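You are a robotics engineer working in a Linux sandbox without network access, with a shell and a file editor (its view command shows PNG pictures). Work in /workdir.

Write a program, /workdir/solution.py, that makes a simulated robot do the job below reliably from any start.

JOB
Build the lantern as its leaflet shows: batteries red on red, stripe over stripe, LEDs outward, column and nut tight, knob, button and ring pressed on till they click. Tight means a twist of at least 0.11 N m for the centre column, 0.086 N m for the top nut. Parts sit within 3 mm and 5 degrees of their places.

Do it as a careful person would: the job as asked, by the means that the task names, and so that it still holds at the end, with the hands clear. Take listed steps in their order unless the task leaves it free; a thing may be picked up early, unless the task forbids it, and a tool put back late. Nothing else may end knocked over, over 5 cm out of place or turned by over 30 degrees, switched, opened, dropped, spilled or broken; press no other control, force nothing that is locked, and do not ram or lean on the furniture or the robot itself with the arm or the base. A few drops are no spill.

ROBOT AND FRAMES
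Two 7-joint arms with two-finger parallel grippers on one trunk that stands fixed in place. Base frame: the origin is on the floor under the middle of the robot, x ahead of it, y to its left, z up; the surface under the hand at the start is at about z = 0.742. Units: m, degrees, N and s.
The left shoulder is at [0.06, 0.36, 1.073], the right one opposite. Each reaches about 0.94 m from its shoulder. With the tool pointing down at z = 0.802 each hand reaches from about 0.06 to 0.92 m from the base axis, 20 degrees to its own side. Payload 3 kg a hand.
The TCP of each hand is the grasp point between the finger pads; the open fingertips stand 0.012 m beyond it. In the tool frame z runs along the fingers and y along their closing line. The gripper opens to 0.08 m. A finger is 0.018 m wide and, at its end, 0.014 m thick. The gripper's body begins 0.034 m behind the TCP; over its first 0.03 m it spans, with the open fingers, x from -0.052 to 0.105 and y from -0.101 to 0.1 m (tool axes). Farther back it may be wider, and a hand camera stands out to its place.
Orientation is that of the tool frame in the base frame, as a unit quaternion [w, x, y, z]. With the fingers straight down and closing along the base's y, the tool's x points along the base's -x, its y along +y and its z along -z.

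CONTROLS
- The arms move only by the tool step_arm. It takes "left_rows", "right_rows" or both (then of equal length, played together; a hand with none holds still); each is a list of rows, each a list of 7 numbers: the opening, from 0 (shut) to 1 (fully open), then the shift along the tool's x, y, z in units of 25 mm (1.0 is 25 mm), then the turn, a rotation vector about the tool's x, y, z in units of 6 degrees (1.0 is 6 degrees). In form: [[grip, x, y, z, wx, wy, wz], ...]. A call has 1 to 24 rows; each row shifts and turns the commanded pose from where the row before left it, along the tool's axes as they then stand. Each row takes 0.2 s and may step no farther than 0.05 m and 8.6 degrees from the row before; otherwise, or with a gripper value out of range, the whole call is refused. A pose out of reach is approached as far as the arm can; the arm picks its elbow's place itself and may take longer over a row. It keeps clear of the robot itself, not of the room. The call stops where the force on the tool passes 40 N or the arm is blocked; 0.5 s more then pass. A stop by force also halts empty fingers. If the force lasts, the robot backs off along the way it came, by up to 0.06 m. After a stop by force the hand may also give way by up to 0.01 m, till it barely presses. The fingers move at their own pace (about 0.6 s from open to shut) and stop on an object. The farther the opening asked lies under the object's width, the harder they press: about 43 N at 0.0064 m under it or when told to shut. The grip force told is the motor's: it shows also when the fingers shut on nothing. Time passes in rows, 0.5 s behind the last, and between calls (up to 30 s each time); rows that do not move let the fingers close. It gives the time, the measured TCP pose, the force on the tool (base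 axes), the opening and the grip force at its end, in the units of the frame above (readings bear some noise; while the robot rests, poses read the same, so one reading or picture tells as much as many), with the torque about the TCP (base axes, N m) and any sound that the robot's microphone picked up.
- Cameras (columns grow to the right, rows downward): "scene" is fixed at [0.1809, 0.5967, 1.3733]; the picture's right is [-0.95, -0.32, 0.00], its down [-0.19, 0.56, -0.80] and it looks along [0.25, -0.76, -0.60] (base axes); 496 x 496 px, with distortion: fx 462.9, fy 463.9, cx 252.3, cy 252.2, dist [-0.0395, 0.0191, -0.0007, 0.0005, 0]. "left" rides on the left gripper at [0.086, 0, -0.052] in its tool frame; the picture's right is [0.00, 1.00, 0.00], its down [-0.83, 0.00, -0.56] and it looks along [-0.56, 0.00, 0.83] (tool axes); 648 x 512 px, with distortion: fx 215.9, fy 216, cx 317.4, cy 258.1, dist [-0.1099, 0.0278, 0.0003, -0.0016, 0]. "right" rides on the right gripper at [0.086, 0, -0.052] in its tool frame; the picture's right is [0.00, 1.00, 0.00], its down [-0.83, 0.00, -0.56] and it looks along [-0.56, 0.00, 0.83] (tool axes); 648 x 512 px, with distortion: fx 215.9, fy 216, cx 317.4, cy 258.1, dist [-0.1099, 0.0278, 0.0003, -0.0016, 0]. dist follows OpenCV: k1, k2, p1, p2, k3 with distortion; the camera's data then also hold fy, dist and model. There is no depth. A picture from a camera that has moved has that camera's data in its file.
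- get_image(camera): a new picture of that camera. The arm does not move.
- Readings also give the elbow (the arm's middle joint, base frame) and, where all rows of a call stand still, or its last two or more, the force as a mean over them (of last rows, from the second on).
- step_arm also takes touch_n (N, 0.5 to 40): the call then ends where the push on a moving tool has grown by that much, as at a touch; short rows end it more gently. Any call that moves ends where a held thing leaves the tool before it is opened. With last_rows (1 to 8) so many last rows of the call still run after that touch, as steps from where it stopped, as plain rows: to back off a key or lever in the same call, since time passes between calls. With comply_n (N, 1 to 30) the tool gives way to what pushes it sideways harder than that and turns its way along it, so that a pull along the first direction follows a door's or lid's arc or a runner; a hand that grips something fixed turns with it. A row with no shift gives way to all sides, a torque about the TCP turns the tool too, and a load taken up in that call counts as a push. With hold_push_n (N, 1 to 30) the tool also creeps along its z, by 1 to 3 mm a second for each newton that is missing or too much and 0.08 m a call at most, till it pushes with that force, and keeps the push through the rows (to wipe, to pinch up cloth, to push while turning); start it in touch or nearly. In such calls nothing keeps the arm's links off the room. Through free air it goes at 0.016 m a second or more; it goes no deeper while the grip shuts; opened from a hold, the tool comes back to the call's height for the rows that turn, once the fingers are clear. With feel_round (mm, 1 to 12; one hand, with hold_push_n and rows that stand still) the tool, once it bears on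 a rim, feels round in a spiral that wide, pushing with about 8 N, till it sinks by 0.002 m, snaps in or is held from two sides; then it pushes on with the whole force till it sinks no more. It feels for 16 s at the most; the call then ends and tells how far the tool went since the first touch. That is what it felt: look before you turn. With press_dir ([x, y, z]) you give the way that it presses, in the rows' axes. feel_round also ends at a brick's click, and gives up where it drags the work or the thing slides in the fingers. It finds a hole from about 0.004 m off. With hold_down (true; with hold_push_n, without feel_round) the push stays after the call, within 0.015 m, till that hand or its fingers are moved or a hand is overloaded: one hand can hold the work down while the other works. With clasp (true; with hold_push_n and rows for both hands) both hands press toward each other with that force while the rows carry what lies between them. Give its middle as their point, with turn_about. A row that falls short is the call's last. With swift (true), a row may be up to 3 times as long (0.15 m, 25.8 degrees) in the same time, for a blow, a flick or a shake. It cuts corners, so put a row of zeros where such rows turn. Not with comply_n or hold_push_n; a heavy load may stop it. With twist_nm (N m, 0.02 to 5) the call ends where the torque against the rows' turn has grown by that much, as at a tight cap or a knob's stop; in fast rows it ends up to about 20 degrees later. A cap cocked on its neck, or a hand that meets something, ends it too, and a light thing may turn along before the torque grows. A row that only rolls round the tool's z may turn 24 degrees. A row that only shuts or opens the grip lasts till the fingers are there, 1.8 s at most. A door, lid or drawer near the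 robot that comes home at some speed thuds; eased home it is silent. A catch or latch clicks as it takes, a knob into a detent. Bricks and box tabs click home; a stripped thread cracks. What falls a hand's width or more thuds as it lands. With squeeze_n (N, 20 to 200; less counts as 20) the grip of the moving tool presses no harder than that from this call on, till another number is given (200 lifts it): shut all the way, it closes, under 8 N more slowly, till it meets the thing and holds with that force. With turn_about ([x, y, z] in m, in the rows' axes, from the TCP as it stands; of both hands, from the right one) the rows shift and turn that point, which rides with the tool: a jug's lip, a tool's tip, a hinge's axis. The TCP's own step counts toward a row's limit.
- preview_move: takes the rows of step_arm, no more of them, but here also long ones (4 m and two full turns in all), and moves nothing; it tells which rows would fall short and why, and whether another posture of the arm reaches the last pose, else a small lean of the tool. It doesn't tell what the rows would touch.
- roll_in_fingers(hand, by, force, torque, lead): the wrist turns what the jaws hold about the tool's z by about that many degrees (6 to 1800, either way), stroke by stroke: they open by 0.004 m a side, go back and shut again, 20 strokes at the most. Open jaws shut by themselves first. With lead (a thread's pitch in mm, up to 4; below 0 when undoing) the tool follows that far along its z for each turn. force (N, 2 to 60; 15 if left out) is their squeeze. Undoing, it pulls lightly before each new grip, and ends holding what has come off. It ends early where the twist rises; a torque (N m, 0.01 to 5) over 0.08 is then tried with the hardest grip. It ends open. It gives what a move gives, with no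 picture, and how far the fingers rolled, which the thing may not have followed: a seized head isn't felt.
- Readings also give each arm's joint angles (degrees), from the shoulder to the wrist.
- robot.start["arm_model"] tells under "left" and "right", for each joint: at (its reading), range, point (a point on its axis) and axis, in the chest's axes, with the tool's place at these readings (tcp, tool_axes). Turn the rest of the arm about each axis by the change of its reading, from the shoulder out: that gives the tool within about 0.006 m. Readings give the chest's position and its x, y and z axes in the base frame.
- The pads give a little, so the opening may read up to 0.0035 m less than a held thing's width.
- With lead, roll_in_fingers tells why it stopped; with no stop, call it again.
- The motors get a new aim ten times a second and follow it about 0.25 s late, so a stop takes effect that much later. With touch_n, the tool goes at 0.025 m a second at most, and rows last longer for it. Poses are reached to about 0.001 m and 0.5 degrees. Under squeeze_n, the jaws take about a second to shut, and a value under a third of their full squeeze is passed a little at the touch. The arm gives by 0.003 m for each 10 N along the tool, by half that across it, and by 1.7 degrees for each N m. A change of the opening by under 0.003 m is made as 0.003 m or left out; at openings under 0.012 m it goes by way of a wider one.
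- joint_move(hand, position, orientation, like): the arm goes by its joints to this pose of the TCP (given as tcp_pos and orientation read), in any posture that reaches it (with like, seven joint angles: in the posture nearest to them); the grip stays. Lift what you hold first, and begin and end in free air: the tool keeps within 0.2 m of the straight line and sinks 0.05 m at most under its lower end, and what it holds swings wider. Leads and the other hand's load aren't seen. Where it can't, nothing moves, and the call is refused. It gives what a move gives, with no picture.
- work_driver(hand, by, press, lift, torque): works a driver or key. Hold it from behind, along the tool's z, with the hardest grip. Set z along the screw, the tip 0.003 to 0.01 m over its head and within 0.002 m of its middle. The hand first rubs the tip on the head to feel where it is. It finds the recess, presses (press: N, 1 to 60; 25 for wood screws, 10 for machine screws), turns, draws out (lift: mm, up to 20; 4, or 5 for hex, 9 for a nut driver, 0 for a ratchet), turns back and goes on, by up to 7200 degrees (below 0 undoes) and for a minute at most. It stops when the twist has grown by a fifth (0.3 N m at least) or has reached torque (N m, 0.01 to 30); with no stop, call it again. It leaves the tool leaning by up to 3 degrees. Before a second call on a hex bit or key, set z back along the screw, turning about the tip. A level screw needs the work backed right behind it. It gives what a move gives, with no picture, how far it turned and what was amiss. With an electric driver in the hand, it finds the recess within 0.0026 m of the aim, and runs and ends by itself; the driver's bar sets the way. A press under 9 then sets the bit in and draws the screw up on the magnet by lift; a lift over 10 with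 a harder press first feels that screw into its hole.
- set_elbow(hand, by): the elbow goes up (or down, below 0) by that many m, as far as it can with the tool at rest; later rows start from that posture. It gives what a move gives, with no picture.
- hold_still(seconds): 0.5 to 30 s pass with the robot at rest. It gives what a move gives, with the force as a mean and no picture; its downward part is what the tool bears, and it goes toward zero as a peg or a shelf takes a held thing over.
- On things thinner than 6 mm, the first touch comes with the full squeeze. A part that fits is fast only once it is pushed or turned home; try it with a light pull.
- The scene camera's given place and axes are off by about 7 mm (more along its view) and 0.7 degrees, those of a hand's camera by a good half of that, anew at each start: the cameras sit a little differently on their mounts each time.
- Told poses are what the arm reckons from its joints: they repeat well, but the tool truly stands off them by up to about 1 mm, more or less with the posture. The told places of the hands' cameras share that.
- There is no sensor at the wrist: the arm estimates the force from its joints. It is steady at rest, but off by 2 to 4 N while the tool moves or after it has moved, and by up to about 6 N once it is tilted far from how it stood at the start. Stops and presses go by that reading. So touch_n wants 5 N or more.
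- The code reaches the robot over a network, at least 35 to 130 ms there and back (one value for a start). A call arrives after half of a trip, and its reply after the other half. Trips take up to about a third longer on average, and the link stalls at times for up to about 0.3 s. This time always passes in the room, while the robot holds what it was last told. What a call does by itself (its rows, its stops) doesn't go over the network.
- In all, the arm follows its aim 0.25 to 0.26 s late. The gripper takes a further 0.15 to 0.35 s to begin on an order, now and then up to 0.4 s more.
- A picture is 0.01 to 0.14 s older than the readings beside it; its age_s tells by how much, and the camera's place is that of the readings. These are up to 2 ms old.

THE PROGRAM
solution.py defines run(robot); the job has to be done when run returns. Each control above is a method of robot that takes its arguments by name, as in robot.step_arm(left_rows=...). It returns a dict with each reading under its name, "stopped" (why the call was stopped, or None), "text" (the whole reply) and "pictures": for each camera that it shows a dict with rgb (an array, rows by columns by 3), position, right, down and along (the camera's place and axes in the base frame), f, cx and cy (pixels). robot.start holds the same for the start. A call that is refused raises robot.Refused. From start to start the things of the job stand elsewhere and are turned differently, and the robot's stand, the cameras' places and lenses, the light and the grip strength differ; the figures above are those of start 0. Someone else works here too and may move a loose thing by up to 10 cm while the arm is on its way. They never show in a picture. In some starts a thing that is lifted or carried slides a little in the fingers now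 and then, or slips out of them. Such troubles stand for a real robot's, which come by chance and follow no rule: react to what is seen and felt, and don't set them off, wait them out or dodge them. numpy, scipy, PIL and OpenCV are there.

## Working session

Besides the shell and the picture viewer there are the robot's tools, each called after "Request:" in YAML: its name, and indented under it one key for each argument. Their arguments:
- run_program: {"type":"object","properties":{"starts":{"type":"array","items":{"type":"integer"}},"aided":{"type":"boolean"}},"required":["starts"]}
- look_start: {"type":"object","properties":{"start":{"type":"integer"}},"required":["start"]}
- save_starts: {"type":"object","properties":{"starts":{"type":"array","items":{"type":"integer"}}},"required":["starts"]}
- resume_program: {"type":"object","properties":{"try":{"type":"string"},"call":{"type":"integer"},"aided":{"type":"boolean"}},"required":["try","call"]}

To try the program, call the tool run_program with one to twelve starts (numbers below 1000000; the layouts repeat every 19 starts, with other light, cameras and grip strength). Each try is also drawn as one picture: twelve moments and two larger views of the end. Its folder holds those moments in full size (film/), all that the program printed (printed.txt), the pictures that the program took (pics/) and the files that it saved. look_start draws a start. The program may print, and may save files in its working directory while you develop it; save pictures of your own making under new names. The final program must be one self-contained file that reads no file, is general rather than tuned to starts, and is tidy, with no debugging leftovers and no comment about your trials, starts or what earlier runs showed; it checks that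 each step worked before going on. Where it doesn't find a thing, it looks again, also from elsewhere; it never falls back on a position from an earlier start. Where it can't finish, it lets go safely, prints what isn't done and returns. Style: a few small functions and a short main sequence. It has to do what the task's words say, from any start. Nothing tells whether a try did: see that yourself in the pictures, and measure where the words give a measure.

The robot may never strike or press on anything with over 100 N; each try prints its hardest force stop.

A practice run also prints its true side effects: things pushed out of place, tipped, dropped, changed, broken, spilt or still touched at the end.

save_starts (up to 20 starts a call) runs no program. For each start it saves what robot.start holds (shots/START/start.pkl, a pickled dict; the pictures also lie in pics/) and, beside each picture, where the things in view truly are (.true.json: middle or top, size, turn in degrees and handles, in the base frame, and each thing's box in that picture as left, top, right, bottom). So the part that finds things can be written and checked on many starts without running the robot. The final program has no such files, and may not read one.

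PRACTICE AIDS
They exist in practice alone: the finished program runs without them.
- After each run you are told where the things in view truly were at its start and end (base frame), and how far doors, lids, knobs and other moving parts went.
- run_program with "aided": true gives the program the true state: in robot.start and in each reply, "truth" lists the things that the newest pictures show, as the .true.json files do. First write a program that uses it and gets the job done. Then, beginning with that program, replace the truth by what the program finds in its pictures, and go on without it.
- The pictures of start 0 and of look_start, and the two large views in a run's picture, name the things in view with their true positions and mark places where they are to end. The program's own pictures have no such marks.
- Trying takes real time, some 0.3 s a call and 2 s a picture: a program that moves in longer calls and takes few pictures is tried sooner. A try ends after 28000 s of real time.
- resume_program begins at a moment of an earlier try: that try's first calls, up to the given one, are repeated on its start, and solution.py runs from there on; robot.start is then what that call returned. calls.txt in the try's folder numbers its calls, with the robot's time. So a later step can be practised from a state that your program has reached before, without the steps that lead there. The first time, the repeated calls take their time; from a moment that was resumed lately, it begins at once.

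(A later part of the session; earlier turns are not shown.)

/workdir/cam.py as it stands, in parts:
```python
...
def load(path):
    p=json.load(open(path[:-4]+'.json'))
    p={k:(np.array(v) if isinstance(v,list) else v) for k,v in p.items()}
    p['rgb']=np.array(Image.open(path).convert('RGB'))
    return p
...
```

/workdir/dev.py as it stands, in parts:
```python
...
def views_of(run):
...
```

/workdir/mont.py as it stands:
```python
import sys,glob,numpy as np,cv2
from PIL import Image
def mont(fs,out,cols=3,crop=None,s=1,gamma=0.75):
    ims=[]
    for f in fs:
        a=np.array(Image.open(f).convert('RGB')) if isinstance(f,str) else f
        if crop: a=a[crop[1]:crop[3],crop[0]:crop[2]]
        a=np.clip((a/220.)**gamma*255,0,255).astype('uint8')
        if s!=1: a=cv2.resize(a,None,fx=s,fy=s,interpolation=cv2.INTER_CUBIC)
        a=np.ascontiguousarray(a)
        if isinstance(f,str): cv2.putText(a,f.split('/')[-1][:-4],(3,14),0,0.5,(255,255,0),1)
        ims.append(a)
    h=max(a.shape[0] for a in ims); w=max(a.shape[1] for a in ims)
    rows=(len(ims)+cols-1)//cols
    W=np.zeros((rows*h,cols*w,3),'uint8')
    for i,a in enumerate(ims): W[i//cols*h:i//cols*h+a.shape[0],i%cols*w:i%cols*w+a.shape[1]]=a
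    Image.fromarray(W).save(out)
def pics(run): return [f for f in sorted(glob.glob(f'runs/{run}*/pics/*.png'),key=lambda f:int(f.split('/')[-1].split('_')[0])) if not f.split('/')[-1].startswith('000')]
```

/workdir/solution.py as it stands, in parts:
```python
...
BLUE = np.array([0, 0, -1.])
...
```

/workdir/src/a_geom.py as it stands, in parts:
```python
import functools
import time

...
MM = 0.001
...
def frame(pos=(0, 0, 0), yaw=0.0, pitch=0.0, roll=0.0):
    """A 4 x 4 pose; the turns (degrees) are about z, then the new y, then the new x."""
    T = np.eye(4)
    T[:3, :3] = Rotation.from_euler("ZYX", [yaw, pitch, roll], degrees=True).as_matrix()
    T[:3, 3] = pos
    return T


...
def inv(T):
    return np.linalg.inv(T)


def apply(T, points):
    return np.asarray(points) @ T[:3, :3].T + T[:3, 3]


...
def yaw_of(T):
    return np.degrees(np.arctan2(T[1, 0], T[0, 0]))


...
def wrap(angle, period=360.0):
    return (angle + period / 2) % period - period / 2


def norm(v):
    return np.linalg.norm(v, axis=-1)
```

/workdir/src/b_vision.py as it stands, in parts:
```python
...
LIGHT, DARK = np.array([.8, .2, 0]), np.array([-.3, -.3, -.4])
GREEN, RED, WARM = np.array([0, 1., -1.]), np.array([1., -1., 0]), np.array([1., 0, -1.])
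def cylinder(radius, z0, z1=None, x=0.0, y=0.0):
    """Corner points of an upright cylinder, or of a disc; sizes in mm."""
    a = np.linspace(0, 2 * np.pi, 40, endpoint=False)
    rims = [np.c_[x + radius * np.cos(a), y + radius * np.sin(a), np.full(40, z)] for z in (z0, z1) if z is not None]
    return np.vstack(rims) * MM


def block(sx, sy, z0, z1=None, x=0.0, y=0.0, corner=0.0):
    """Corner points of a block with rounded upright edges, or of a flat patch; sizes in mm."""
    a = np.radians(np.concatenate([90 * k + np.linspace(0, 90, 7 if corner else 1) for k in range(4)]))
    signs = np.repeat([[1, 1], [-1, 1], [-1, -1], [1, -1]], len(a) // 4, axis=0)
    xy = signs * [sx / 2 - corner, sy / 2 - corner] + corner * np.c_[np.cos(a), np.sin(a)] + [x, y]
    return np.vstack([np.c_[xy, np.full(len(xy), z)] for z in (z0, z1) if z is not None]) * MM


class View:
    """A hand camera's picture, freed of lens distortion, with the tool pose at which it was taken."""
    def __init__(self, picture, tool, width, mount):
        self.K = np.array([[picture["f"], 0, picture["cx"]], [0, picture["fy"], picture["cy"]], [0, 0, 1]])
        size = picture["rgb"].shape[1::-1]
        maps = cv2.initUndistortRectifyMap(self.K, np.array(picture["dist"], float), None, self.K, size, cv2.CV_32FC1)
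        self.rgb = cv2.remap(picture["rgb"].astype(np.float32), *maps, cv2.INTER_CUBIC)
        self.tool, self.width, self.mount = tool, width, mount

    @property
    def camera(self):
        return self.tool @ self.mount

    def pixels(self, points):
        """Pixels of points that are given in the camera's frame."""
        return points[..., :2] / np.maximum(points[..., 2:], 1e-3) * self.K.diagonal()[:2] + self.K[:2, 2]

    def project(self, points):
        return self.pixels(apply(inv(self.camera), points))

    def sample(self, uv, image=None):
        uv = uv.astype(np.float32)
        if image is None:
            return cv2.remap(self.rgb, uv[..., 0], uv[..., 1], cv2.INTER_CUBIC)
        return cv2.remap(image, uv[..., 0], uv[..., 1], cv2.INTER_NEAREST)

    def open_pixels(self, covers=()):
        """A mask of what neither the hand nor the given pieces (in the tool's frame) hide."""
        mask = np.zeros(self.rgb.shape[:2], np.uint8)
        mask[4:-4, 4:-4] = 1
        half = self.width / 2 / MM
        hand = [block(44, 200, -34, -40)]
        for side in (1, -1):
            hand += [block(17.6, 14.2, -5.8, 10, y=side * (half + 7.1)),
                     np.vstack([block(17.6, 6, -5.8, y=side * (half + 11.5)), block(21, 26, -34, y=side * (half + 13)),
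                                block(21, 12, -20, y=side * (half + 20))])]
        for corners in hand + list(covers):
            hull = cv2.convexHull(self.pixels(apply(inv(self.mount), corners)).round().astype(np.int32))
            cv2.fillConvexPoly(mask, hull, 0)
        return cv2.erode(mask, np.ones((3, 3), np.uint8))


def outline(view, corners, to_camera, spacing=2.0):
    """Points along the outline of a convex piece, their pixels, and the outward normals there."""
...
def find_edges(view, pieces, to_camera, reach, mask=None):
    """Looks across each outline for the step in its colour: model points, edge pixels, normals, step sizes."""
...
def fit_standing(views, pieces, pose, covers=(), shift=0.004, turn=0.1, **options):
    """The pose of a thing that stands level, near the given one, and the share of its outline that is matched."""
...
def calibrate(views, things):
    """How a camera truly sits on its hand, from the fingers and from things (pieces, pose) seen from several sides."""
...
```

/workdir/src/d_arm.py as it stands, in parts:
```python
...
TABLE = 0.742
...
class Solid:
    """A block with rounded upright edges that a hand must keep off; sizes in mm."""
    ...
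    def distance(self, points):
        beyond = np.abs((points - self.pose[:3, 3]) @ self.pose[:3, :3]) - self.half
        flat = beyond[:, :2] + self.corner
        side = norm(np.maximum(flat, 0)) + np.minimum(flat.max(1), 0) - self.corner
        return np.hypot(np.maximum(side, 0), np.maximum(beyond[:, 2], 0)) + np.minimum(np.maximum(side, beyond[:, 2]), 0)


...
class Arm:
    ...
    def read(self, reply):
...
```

View /workdir/tmp/a.png

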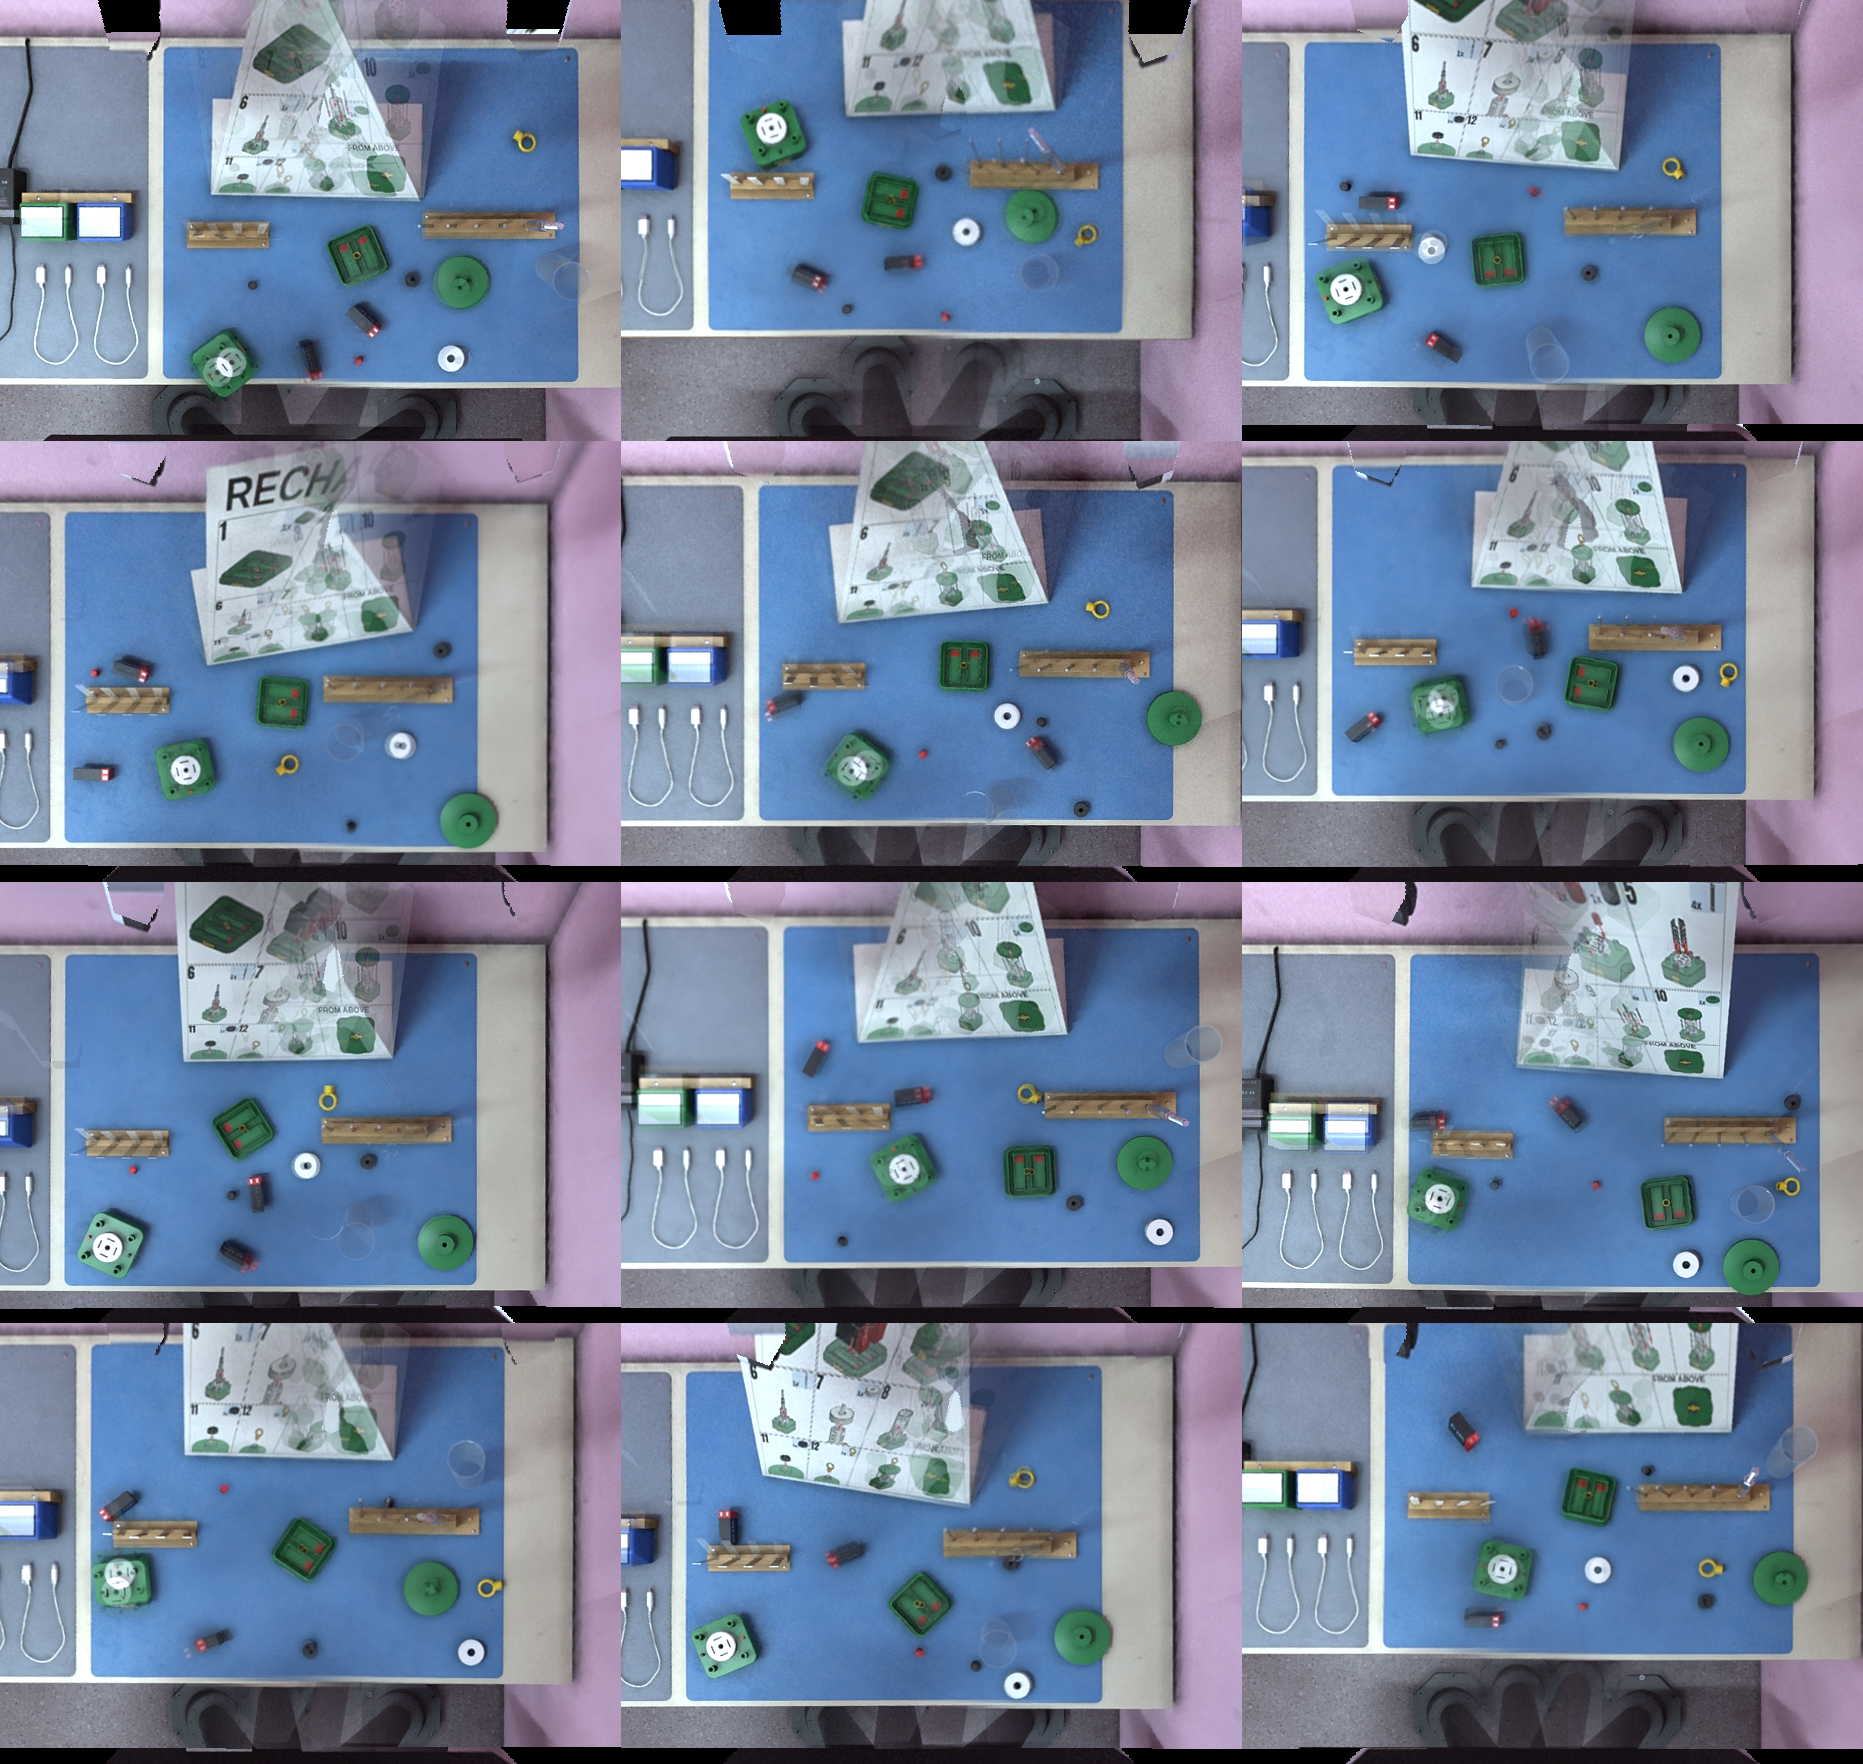

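```bash
cd /workdir && cat > rect.py <<'EOF'
from dev import *
def loadviews(f):
    out=[]
    for run in pickle.load(open(f,'rb')):
        out.append([])
        for d in run:
            v=View.__new__(View); v.__dict__.update(d); out[-1].append(v)
    return out
def rect(v,origin,eu,ev,ur,vr,s):
    u,w=np.meshgrid(np.arange(*ur,1/s),np.arange(vr[1],vr[0],-1/s))
    P=np.array(origin)+(u[...,None]*np.array(eu)+w[...,None]*np.array(ev))*MM
    im=v.sample(v.project(P))
    im=np.clip((np.clip(im,0,255)/230)**0.7*255,0,255).astype('uint8')
    for k in range(int(np.ceil(ur[0]/10))*10,ur[1],10):
        c=int((k-ur[0])*s); cv2.line(im,(c,0),(c,8),(255,0,0))
        if k%(20 if s>=2.5 else 50)==0: cv2.putText(im,str(k),(c-8,20),0,0.35,(255,0,0))
    for k in range(int(np.ceil(vr[0]/10))*10,vr[1],10):
        c=int((vr[1]-k)*s); cv2.line(im,(0,c),(8,c),(255,0,0)); cv2.putText(im,str(k),(9,c+4),0,0.35,(255,0,0))
    return im
EOF
cat > t.py <<'EOF'
from rect import *
A,B=loadviews('tmp/v008.pkl')
c=np.array([0.59,0.105,0.742])
ims=[rect(A[14],c+[0,0,0.006],(0,1,0),(1,0,0),(-100,100),(-45,45),4),rect(A[13],c+[0,0,0.006],(0,1,0),(1,0,0),(-100,100),(-45,45),4),
 rect(A[1],c,(0,1,0),(0,0,1),(-100,100),(-10,80),4),rect(A[14],c+[0,0,0.026],(0,1,0),(1,0,0),(-100,100),(-45,45),4)]
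r=np.array([0.79,-0.44,0.748])
ims.append(np.hstack([rect(B[k],r,(0,1,0),(1,0,0),(-45,45),(-45,45),4.4) for k in (35,36)]))
ims.append(np.hstack([rect(B[k],r,(0,1,0),(1,0,0),(-45,45),(-45,45),4.4) for k in (33,34)]))
mont(ims,'tmp/a.png',2,None,1,1)
EOF
python t.py
```

```text
(no output)
```

View /workdir/tmp/a.png

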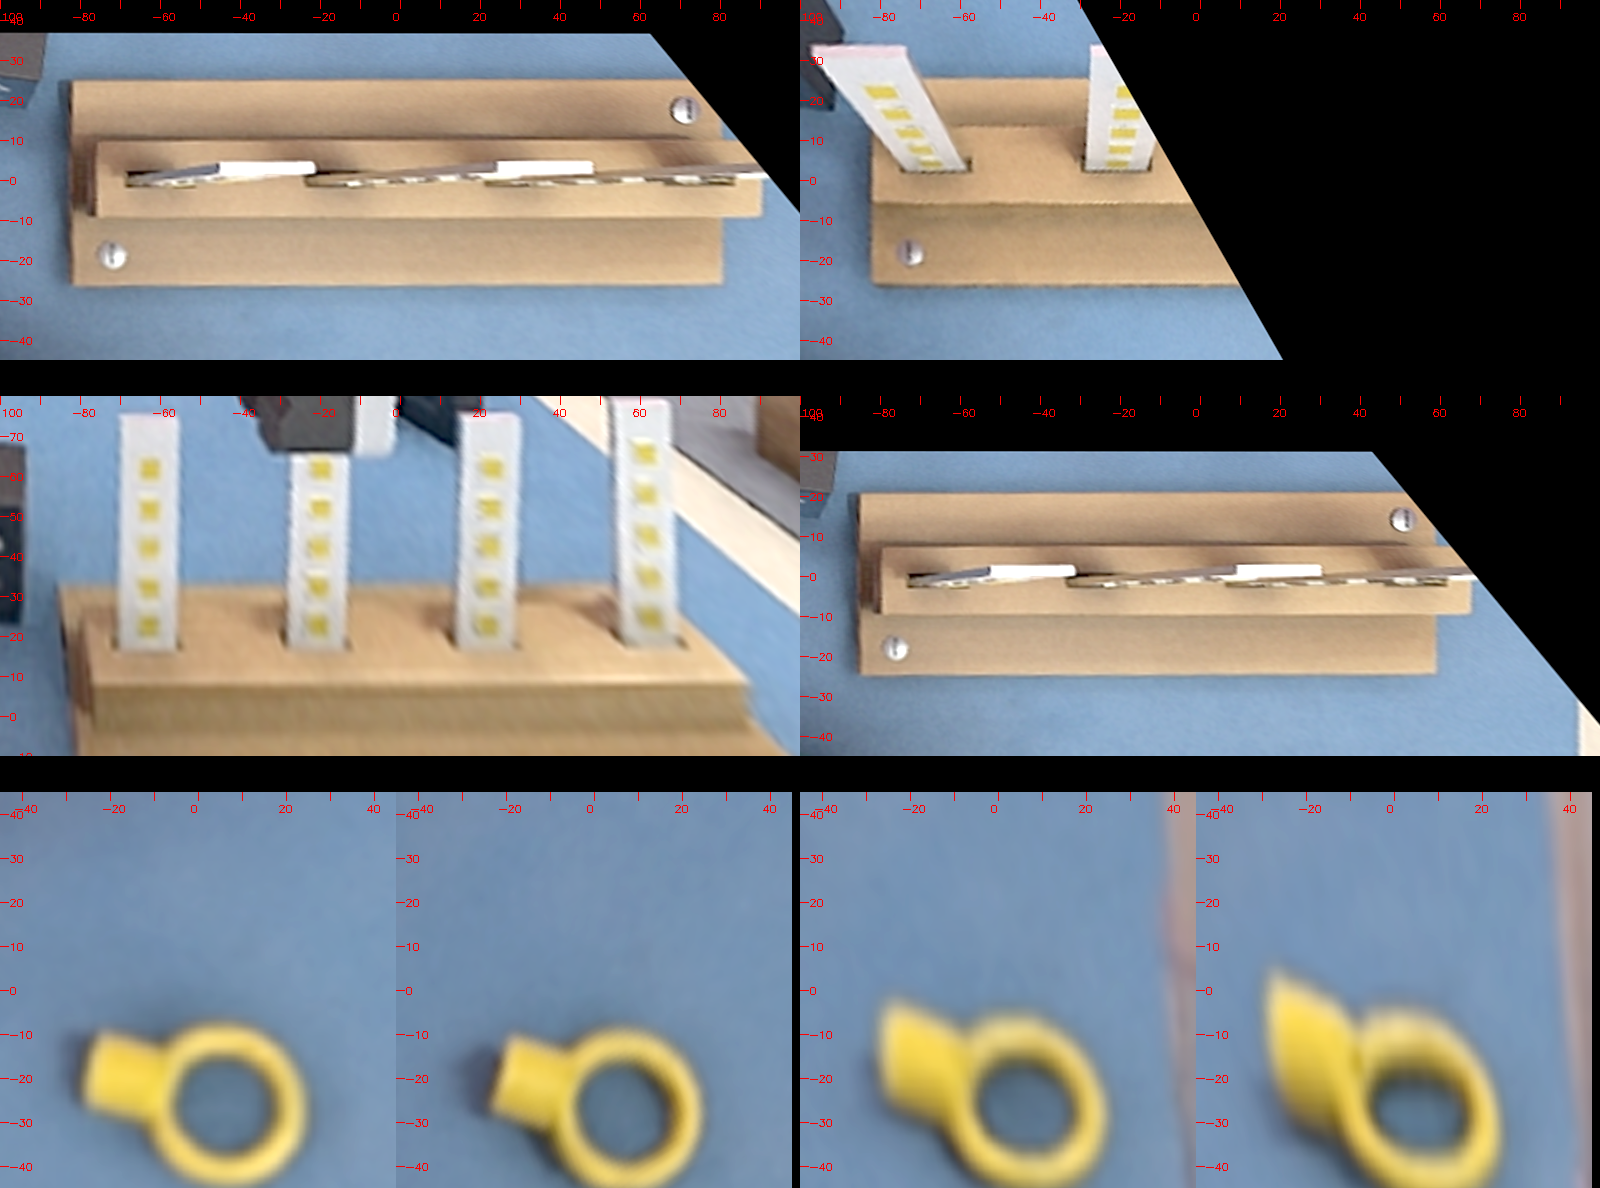

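```bash
cd /workdir && cat > src/c_parts.py <<'EOF'
# ---------------------------------------------------------------- the things (mm, from the middle of their foot)

@dataclass
class Kind:
    looks: list             # convex pieces, each with the colour step at its outline
    body: list              # blocks (sx, sy, z0, z1, corner, x, y) that it fills
    key: tuple = None       # a flat outline and its colour step, by which it is searched
    yaws: tuple = (0,)      # turns of the key that are tried
    faces: int = 1          # turns that the key cannot tell apart


def round_body(diameter, z0, z1, x=0.0, y=0.0):
    return diameter, diameter, z0, z1, diameter / 2, x, y


SOCKETS = [(31, 31), (-31, 31), (-31, -31), (31, -31)]
BOARD_SLOTS, ROD_HOLES, COLUMN_HOLE = (63, 21, -21, -63), (105, 63, 21, -21), -67
SHEET = frame(pitch=-60) @ frame((0.15, 0, 0))
RING_AT_REST = frame((0, 0, 0.0055), 0, -9)
RING = [(cylinder(18, 0), YELLOW), (cylinder(12, 0), -YELLOW),
        (apply(frame(pitch=90), cylinder(8.5, 17, 32)), YELLOW)]

KINDS = {
    "mat": Kind([(block(666, 830, 0), -WARM)], [], (block(666, 830, 0), -WARM)),
    "leaflet": Kind([(apply(SHEET, block(300, 420, 0)), LIGHT)], [(200, 420, 0, 10, 0, 100)],
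                    (block(24, 420, 0, x=12), LIGHT), tuple(range(-24, 25, 2))),
    "rod rack": Kind([(block(52, 258, 0, 6), WARM)], [(52, 258, 0, 6), (24, 212, 0, 30, 0, 0, 19), round_body(7, 0, 20, 4, -111)],
                     (block(52, 258, 6), WARM), (-6, -3, 0, 3, 6)),
    "board rack": Kind([(block(52, 162, 0, 6), WARM)], [(52, 162, 0, 6), (18, 158, 0, 19)],
                       (block(52, 162, 6), WARM), (-6, -3, 0, 3, 6)),
    "deck": Kind([(block(99.2, 99.2, 0, 35.3, corner=15.6), GREEN), (cylinder(25.7, 35.3, 49.4), LIGHT),
                  (cylinder(4.25, 49.4), DARK), (cylinder(2.65, 35.3, 43.8, y=40), RED)]
                 + [(block(14.9, 2.45, 49.4, y=y), DARK) for y in (15, -15)]
                 + [(block(2.45, 14.9, 49.4, x=x), DARK) for x in (15, -15)]
                 + [(cylinder(3.1, 50.7, x=x, y=y), DARK) for x, y in SOCKETS],
                 [(100, 100, 0, 37, 15), round_body(52, 0, 51), round_body(6, 0, 46, 0, 40), round_body(6, 0, 46, 0, -40)]
                 + [round_body(13, 0, 52, x, y) for x, y in SOCKETS],
                 (block(99, 99, 28, corner=15), GREEN), tuple(range(0, 90, 9)), 4),
    "hood": Kind([(np.vstack([cylinder(54, 0, 7), cylinder(17.5, 26)]), GREEN), (cylinder(4.3, 26), DARK)],
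                 [round_body(108, 0, 9), round_body(72, 0, 16), round_body(36, 0, 28)], (cylinder(54, 5), GREEN)),
    "base": Kind([(np.vstack([block(99, 99, 0, 10.5, corner=15), block(92, 92, 19, corner=11)]), GREEN),
                  (cylinder(6.9, 15), RED), (cylinder(4.5, 15), DARK),
                  (block(12, 18, 4, x=25, y=19.3), RED), (block(12, 18, 4, x=25, y=-19.3), RED)],
                 [(100, 100, 0, 20, 15)], (block(97, 97, 12, corner=14), GREEN), tuple(range(0, 90, 9)), 4),
    "battery": Kind([(block(65, 22, 0, 35), -BLUE), (block(13, 22, 0, 35, x=26), RED)], [(65, 22, 0, 36)],
                    (block(65, 22, 26), -BLUE), tuple(range(0, 180, 10)), 2),
    "retainer": Kind([(cylinder(25, 0, 13), LIGHT), (cylinder(7.5, 13), DARK)], [round_body(50, 0, 14)],
                     (cylinder(25, 11), LIGHT)),
    "ring": Kind([(apply(RING_AT_REST, corners), colour) for corners, colour in RING],
                 [round_body(37, 0, 11), (18, 18, 0, 18, 0, 24)], (cylinder(18, 5), YELLOW), faces=18),
    "nut": Kind([(cylinder(14.7, 0, 11), DARK)], [round_body(30, 0, 12)], (cylinder(14.7, 8), DARK)),
    "button": Kind([(cylinder(7, 0, 13), RED)], [round_body(14, 0, 14)], (cylinder(7.5, 8), RED)),
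    "knob": Kind([(cylinder(8.5, 0, 12), DARK)], [round_body(17, 0, 14)], (cylinder(9, 8), DARK)),
    "globe": Kind([(cylinder(29, 0, 91), LIGHT)], [round_body(58, 0, 92)], (cylinder(29, 90), LIGHT)),
    "board": Kind([(block(1.6, 14, 0, 70), LIGHT)], [(4, 15, 0, 70)]),
    "rod": Kind([(cylinder(3, 0, 91), None)], [round_body(7, 0, 91)]),
    "column": Kind([(cylinder(3.5, 0, 54), None), (cylinder(8, 54, 116), None), (cylinder(3.5, 135, 176), None)],
                   [round_body(8, 0, 176), round_body(18, 54, 135)]),
}
EOF
sed -i 's/^GREEN, RED, WARM = .*/GREEN, RED, BLUE = np.array([0, 1., -1.]), np.array([1., -1., 0]), np.array([0, 0, 1.])\nWARM, YELLOW = np.array([1., 0, -1.]), np.array([.5, .5, -1.])/' src/b_vision.py
sed -i 's/^import time$/import time\nfrom dataclasses import dataclass/' src/a_geom.py
cat > src/e_find.py <<'EOF'
# ---------------------------------------------------------------- finding things

CELL = 0.002
GRID = np.stack(np.meshgrid(np.arange(0.16, 1.14, CELL), np.arange(-0.70, 0.56, CELL), [TABLE], indexing="ij"), -1)[:, :, 0]


def solids_of(kind, pose):
    solids = [Solid(pose, *body) for body in KINDS[kind].body]
    return solids + [Solid(pose @ SHEET, 304, 424, -150, 3)] * (kind == "leaflet")


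def sharpness(view, points):
    """How well a view shows the points: best from near and from straight above."""
    offset = view.camera[:3, 3] - points
    return (offset[..., 2] / norm(offset)) ** 3 / norm(offset) ** 2


def edge_field(views, colour, height):
    """The direction of the colour's rise all over the table at a height, as the views agree on it."""
    points = GRID + [0, 0, height]
    total, weights = 0, 1e-3
    for view in views:
        seen = apply(inv(view.camera), points)
        uv = view.pixels(seen)
        weight = cv2.erode(view.sample(uv, view.open_pixels()), np.ones((5, 5))) * (seen[..., 2] > 0.02)
        weight = weight * sharpness(view, points)
        rise = np.stack(np.gradient(cv2.GaussianBlur(view.sample(uv) @ colour, (0, 0), 0.9)), -1)
        total = total + rise * (weight / np.sqrt((rise ** 2).sum(-1) + 3.0 ** 2))[..., None]
        weights = weights + weight
    return (total / weights[..., None]).astype(np.float32)


def outline_match(field, corners):
    """For each cell, how much of a flat outline around it lies on edges that rise inward."""
    a, b = corners[:, :2] / CELL, np.roll(corners[:, :2], -1, 0) / CELL
    half = int(np.abs(a).max()) + 2
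    kernel = np.zeros((2 * half + 1, 2 * half + 1, 2), np.float32)
    for p, q in zip(a, b):
        count = int(norm(q - p) * 2) + 1
        cells = np.round(np.linspace(p, q, count + 1)[:-1]).astype(int) + half
        np.add.at(kernel, (cells[:, 0], cells[:, 1]), np.array([p[1] - q[1], q[0] - p[0]]) / count)
    return sum(cv2.filter2D(field[..., k], -1, kernel[..., k], borderType=cv2.BORDER_CONSTANT) for k in (0, 1)) / norm(b - a).sum()


def edge_support(views, pieces, pose):
    """The mean strength of the edges along the pieces' outlines, each piece counting alike."""
    steps = [find_edges(v, [piece], inv(v.camera) @ pose, 1.5, v.open_pixels())[3] for v in views for piece in pieces]
    return np.mean([np.clip(s, 0, 15).sum() / max(len(s), 1) for s in steps])


def best_views(views, pose, count=2):
    def worth(view):
        shown = view.sample(view.project(apply(pose, cylinder(25, 10)))[None], view.open_pixels()).mean()
        return shown * sharpness(view, pose[:3, 3])
    return sorted(views, key=worth)[-count:]


def search(kind, views, allowed, tries=3):
    """The likeliest pose of a thing of this kind within the allowed cells, and how well it matches there."""
    kind = KINDS[kind]
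    corners, colour = kind.key
    field = edge_field(views, colour, corners[0, 2])
    matches = np.array([outline_match(field, apply(frame(yaw=yaw), corners)) for yaw in kind.yaws])
    match, results = matches.max(0) * allowed, []
    for _ in range(tries):
        cell = np.unravel_index(np.argmax(match), match.shape)
        pose = frame(GRID[cell], kind.yaws[np.argmax(matches[:, cell[0], cell[1]])])
        near = best_views(views, pose)
        for _ in range(2):
            pose = max((pose @ frame(yaw=360 * k / kind.faces) for k in range(kind.faces)),
                       key=lambda p: edge_support(near, kind.looks, p))
            pose, share = fit_standing(near, kind.looks, pose, reaches=(4, 2.5, 2))
        results.append((match[cell] * share, pose))
        match[norm(GRID - GRID[cell]) < 0.015] = 0
    if DEBUG: print('   ',[(round(float(s),2),(p[:2,3]*1000).round().tolist()) for s,p in results],end='')
    score, pose = max(results, key=lambda result: result[0])
    return pose, score


def free_cells(mat, solids, gap=0.004):
    """Cells on the table that the solids leave free."""
    points = GRID.reshape(-1, 3) + [0, 0, 0.003]
    free = Solid(mat, 666, 930, -10, 10, y=-50).distance(points) < 0
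    for solid in solids:
        near = free & (norm(points - solid.pose[:3, 3]) < norm(solid.half) + gap)
        free[near] = solid.distance(points[near]) > gap
    return free.reshape(GRID.shape[:2])
DEBUG=False
EOF
cat > t.py <<'EOF'
from dev import *
import dev
RUNS=sorted(d.split('/')[-1] for d in glob.glob('runs/009_*')+glob.glob('runs/010_*'))
NAMES={'base':'lantern base','deck':'lantern deck','hood':'lantern hood','battery':'battery','retainer':'board retainer','globe':'clear globe','knob':'dimmer knob'}
ORDER=['leaflet','rod rack','board rack','deck','hood','base','battery','battery','retainer','ring','nut','button','knob','globe']
def one(r):
    L,V=views_of(r); t0=time.time(); tr=L[0][2]['truth']
    mat,s=search('mat',V,1,1); out=[('mat',mat,s)]; solids=[]
    for k in ORDER:
        p,s=search(k,V,free_cells(mat,solids)); solids+=solids_of(k,p); out.append((k,p,s))
        if k=='base':
            for side in ('left','right'):
                W=[v for v in V if v.side==side]
                m=calibrate(W,[(KINDS[k].looks,p) for k,p,s in out[-3:]])
                for v in W: v.mount=m
    line=r+' %.0fs'%(time.time()-t0)
    for k,p,s in out:
        line+=' | %s %.2f'%(k[:5],s)
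        if k in NAMES:
            t=min([t for t in tr if t['name']==NAMES[k]],key=lambda t:norm(p[:2,3]-t['centre'][:2]))
            line+=' e%.0f'%(norm(p[:2,3]-t['centre'][:2])*1000)
            if k in ('base','deck','battery'): line+=' y%.0f'%wrap(yaw_of(p)-t['yaw'])
    print(line,flush=True)
    pickle.dump((out,[v.mount for v in V]),open(f'tmp/det_{r}.pkl','wb'))
from multiprocessing import Pool
cv2.setNumThreads(1)
with Pool(2) as P: P.map(one,RUNS,1)
EOF
cp t.py detect_test.py; OMP_NUM_THREADS=1 python t.py
```

```text
009_start19 10s | mat 0.46 | leafl 0.38 | rod r 0.42 | board 0.91 | deck 0.63 e1 y-0 | hood 0.41 e8 | base 0.38 e4 y0 | batte 0.25 e21 y-3 | batte 0.24 e358 y45 | retai 0.91 e1 | ring 0.65 | nut 0.70 | butto 0.83 | knob 0.82 e0 | globe 0.14 e669
009_start20 10s | mat 0.45 | leafl 0.27 | rod r 0.41 | board 0.60 | deck 0.61 e2 y-0 | hood 0.44 e10 | base 0.68 e3 y-1 | batte 0.06 e537 y-5 | batte 0.48 e1 y-0 | retai 0.78 e2 | ring 0.69 | nut 0.70 | butto 0.77 | knob 0.88 e1 | globe 0.10 e396
010_start21 10s | mat 0.29 | leafl 0.18 | rod r 0.42 | board 0.36 | deck 0.39 e1 y-1 | hood 0.13 e369 | base 0.09 e301 y79 | batte 0.18 e14 y-10 | batte 0.24 e153 y-65 | retai 0.81 e0 | ring 0.64 | nut 0.65 | butto 0.80 | knob 0.86 e3 | globe 0.10 e527
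010_start22 10s | mat 0.33 | leafl 0.39 | rod r 0.52 | board 0.63 | deck 0.62 e3 y-1 | hood 0.54 e4 | base 0.75 e1 y-0 | batte 0.29 e4 y8 | batte 0.14 e196 y-156 | retai 0.82 e1 | ring 0.68 | nut 0.71 | butto 0.78 | knob 0.77 e1 | globe 0.06 e544
010_start23 10s | mat 0.19 | leafl 0.18 | rod r 0.54 | board 0.87 | deck 0.78 e1 y0 | hood 0.74 e1 | base 0.82 e2 y0 | batte 0.22 e547 y-130 | batte 0.20 e558 y-130 | retai 0.86 e1 | ring 0.68 | nut 0.82 | butto 0.82 | knob 0.73 e2 | globe 0.10 e343
010_start24 10s | mat 0.27 | leafl 0.36 | rod r 0.62 | board 0.75 | deck 0.74 e0 y-1 | hood 0.74 e3 | base 0.48 e4 y-0 | batte 0.51 e1 y1 | batte 0.44 e1 y1 | retai 0.84 e1 | ring 0.70 | nut 0.80 | butto 0.88 | knob 0.82 e1 | globe 0.46 e0
010_start25 10s | mat 0.33 | leafl 0.41 | rod r 0.48 | board 0.58 | deck 0.73 e1 y-1 | hood 0.54 e4 | base 0.88 e2 y-1 | batte 0.29 e228 y4 | batte 0.20 e190 y-86 | retai 0.88 e1 | ring 0.68 | nut 0.61 | butto 0.97 | knob 0.78 e1 | globe 0.38 e1
010_start26 9s | mat 0.58 | leafl 0.35 | rod r 0.90 | board 0.66 | deck 0.74 e1 y0 | hood 0.97 e3 | base 0.58 e3 y-0 | batte 0.56 e3 y-1 | batte 0.51 e2 y-0 | retai 0.61 e0 | ring 0.70 | nut 0.62 | butto 0.83 | knob 0.88 e0 | globe 0.14 e508
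010_start27 9s | mat 0.23 | leafl 0.12 | rod r 0.83 | board 0.49 | deck 0.49 e6 y-1 | hood 0.48 e2 | base 0.83 e1 y0 | batte 0.24 e345 y132 | batte 0.26 e121 y43 | retai 0.81 e0 | ring 0.68 | nut 0.48 | butto 0.89 | knob 0.73 e1 | globe 0.37 e1
010_start28 9s | mat 0.16 | leafl 0.19 | rod r 0.87 | board 0.49 | deck 0.35 e5 y-1 | hood 0.94 e2 | base 0.43 e5 y0 | batte 0.44 e9 y0 | batte 0.25 e203 y-42 | retai 0.96 e1 | ring 0.67 | nut 0.76 | butto 0.90 | knob 0.30 e286 | globe 0.15 e594
010_start30 9s | mat 0.32 | leafl 0.12 | rod r 0.34 | board 0.63 | deck 0.63 e2 y0 | hood 0.84 e5 | base 0.65 e2 y0 | batte 0.33 e22 y1 | batte 0.27 e233 y21 | retai 0.74 e1 | ring 0.69 | nut 0.46 | butto 0.73 | knob 0.74 e1 | globe 0.34 e1
010_start35 9s | mat 0.20 | leafl 0.30 | rod r 0.79 | board 0.41 | deck 0.34 e11 y-0 | hood 0.81 e4 | base 0.45 e4 y-0 | batte 0.62 e1 y-0 | batte 0.28 e179 y56 | retai 0.90 e1 | ring 0.66 | nut 0.75 | butto 0.88 | knob 0.81 e1 | globe 0.11 e433
```

```bash
cd /workdir && python - <<'EOF'
s=open('src/b_vision.py').read()
s=s.replace("""        self.tool, self.width, self.mount = tool, width, mount
""","""        self.tool, self.width, self.mount = tool, width, mount
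        self.covers = []
""")
s=s.replace('''    def open_pixels(self, covers=()):
        """A mask of what neither the hand nor the given pieces (in the tool's frame) hide."""''','''    def open_pixels(self, covers=()):
        """A mask of what is hidden neither by the hand nor by convex covers, given by their corners."""''')
s=s.replace("""        for corners in hand + list(covers):
            hull = cv2.convexHull(self.pixels(apply(inv(self.mount), corners)).round().astype(np.int32))
""","""        for corners in [apply(self.tool, piece) for piece in hand] + self.covers + list(covers):
            hull = cv2.convexHull(self.project(corners).round().astype(np.int32))
""")
open('src/b_vision.py','w').write(s)
s=open('detect_test.py').read()
s=s.replace("""    mat,s=search('mat',V,1,1); out=[('mat',mat,s)]; solids=[]
""","""    def cal(things):
        for side in ('left','right'):
            W=[v for v in V if v.side==side]
            m=calibrate(W,things)
            for v in W: v.mount=m
    cal([])
    mat,s=search('mat',V,1,1); out=[('mat',mat,s)]; solids=[]
""")
a=s.index("        if k=='base':"); b=s.index("    line=r+")
s=s[:a]+"""        if k=='base': cal([(KINDS[k].looks,p) for k,p,s in out[-3:]])
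        if k=='leaflet':
            for v in V: v.covers=[apply(p,np.vstack([apply(SHEET,block(300,420,0)),block(200,420,0,x=100)]))]
"""+s[b:]
open('detect_test.py','w').write(s)
EOF
OMP_NUM_THREADS=1 python detect_test.py; cat > t.py <<'EOF'
from dev import *
ims=[]
for r in sys.argv[1:]:
    L,V=views_of(r); out,M=pickle.load(open(f'tmp/det_{r}.pkl','rb'))
    for v,m in zip(V,M): v.mount=m
    for v in (V[0],V[3],V[4]):
        im=np.clip(v.rgb,0,255).astype('uint8')
        for k,p,s in out:
            for c,_ in KINDS[k].looks:
                for a in outline(v,c,inv(v.camera)@p,4)[1]:
                    if np.all(abs(a)<5000): cv2.circle(im,tuple(int(round(x)) for x in a),0,(255,0,255),-1)
            a=v.project(p[:3,3])
            if np.all(abs(a)<5000):cv2.putText(im,k[:5],tuple(int(x) for x in a),0,0.35,(255,255,0))
        ims.append(im)
mont(ims,'tmp/a.png',3,None,1,1)
EOF
cp t.py detect_show.py; python t.py 010_start23 010_start27
```

```text
009_start19 10s | mat 0.39 | leafl 0.24 | rod r 0.64 | board 0.84 | deck 0.54 e2 y-1 | hood 0.60 e4 | base 0.53 e2 y0 | batte 0.25 e21 y-3 | batte 0.25 e359 y44 | retai 0.91 e1 | ring 0.65 | nut 0.70 | butto 0.83 | knob 0.82 e0 | globe 0.14 e669
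009_start20 10s | mat 0.34 | leafl 0.16 | rod r 0.52 | board 0.68 | deck 0.63 e5 y-0 | hood 0.73 e1 | base 0.75 e4 y-0 | batte 0.48 e1 y-0 | batte 0.20 e308 y174 | retai 0.77 e2 | ring 0.69 | nut 0.70 | butto 0.74 | knob 0.88 e1 | globe 0.18 e614
010_start21 10s | mat 0.25 | leafl 0.11 | rod r 0.54 | board 0.36 | deck 0.12 e309 y84 | hood 0.71 e2 | base 0.09 e299 y-101 | batte 0.29 e173 y-157 | batte 0.30 e2 y9 | retai 0.82 e2 | ring 0.66 | nut 0.70 | butto 0.93 | knob 0.84 e2 | globe 0.10 e523
010_start22 10s | mat 0.54 | leafl 0.39 | rod r 0.82 | board 0.84 | deck 0.81 e1 y-0 | hood 0.84 e3 | base 0.81 e1 y-1 | batte 0.28 e5 y9 | batte 0.16 e196 y-153 | retai 0.82 e1 | ring 0.67 | nut 0.70 | butto 0.78 | knob 0.77 e1 | globe 0.06 e544
010_start23 10s | mat 0.54 | leafl 0.42 | rod r 0.86 | board 0.90 | deck 0.79 e1 y0 | hood 0.79 e1 | base 0.79 e0 y0 | batte 0.15 e593 y88 | batte 0.18 e20 y2 | retai 0.86 e1 | ring 0.68 | nut 0.82 | butto 0.82 | knob 0.73 e2 | globe 0.10 e538
010_start24 10s | mat 0.47 | leafl 0.42 | rod r 0.73 | board 0.84 | deck 0.77 e2 y-1 | hood 0.95 e4 | base 0.81 e1 y1 | batte 0.51 e1 y1 | batte 0.44 e1 y1 | retai 0.84 e1 | ring 0.72 | nut 0.80 | butto 0.88 | knob 0.82 e1 | globe 0.46 e0
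010_start25 10s | mat 0.53 | leafl 0.45 | rod r 0.50 | board 0.86 | deck 0.71 e1 y-1 | hood 0.66 e4 | base 0.87 e3 y-0 | batte 0.30 e228 y4 | batte 0.20 e190 y-86 | retai 0.88 e1 | ring 0.68 | nut 0.61 | butto 0.97 | knob 0.78 e1 | globe 0.38 e1
010_start26 10s | mat 0.51 | leafl 0.29 | rod r 0.90 | board 0.86 | deck 0.70 e1 y-0 | hood 0.95 e2 | base 0.69 e3 y-0 | batte 0.56 e3 y-1 | batte 0.51 e2 y-0 | retai 0.61 e0 | ring 0.70 | nut 0.62 | butto 0.83 | knob 0.88 e0 | globe 0.13 e508
010_start27 10s | mat 0.29 | leafl 0.33 | rod r 0.87 | board 0.78 | deck 0.71 e2 y0 | hood 0.48 e5 | base 0.65 e3 y0 | batte 0.24 e345 y132 | batte 0.26 e121 y43 | retai 0.81 e0 | ring 0.68 | nut 0.48 | butto 0.89 | knob 0.73 e1 | globe 0.37 e1
010_start28 11s | mat 0.29 | leafl 0.30 | rod r 0.87 | board 0.78 | deck 0.58 e3 y-0 | hood 0.80 e3 | base 0.43 e3 y-0 | batte 0.43 e9 y0 | batte 0.24 e156 y-122 | retai 0.96 e1 | ring 0.67 | nut 0.76 | butto 0.90 | knob 0.30 e9 | globe 0.15 e560
010_start30 10s | mat 0.52 | leafl 0.22 | rod r 0.69 | board 0.84 | deck 0.57 e1 y-0 | hood 0.86 e3 | base 0.72 e1 y0 | batte 0.33 e22 y1 | batte 0.27 e232 y21 | retai 0.74 e1 | ring 0.69 | nut 0.46 | butto 0.76 | knob 0.73 e1 | globe 0.34 e1
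010_start35 10s | mat 0.30 | leafl 0.53 | rod r 0.80 | board 0.36 | deck 0.45 e7 y-1 | hood 0.81 e1 | base 0.44 e1 y0 | batte 0.62 e1 y-0 | batte 0.27 e179 y56 | retai 0.90 e1 | ring 0.66 | nut 0.75 | butto 0.88 | knob 0.81 e1 | globe 0.11 e434
```

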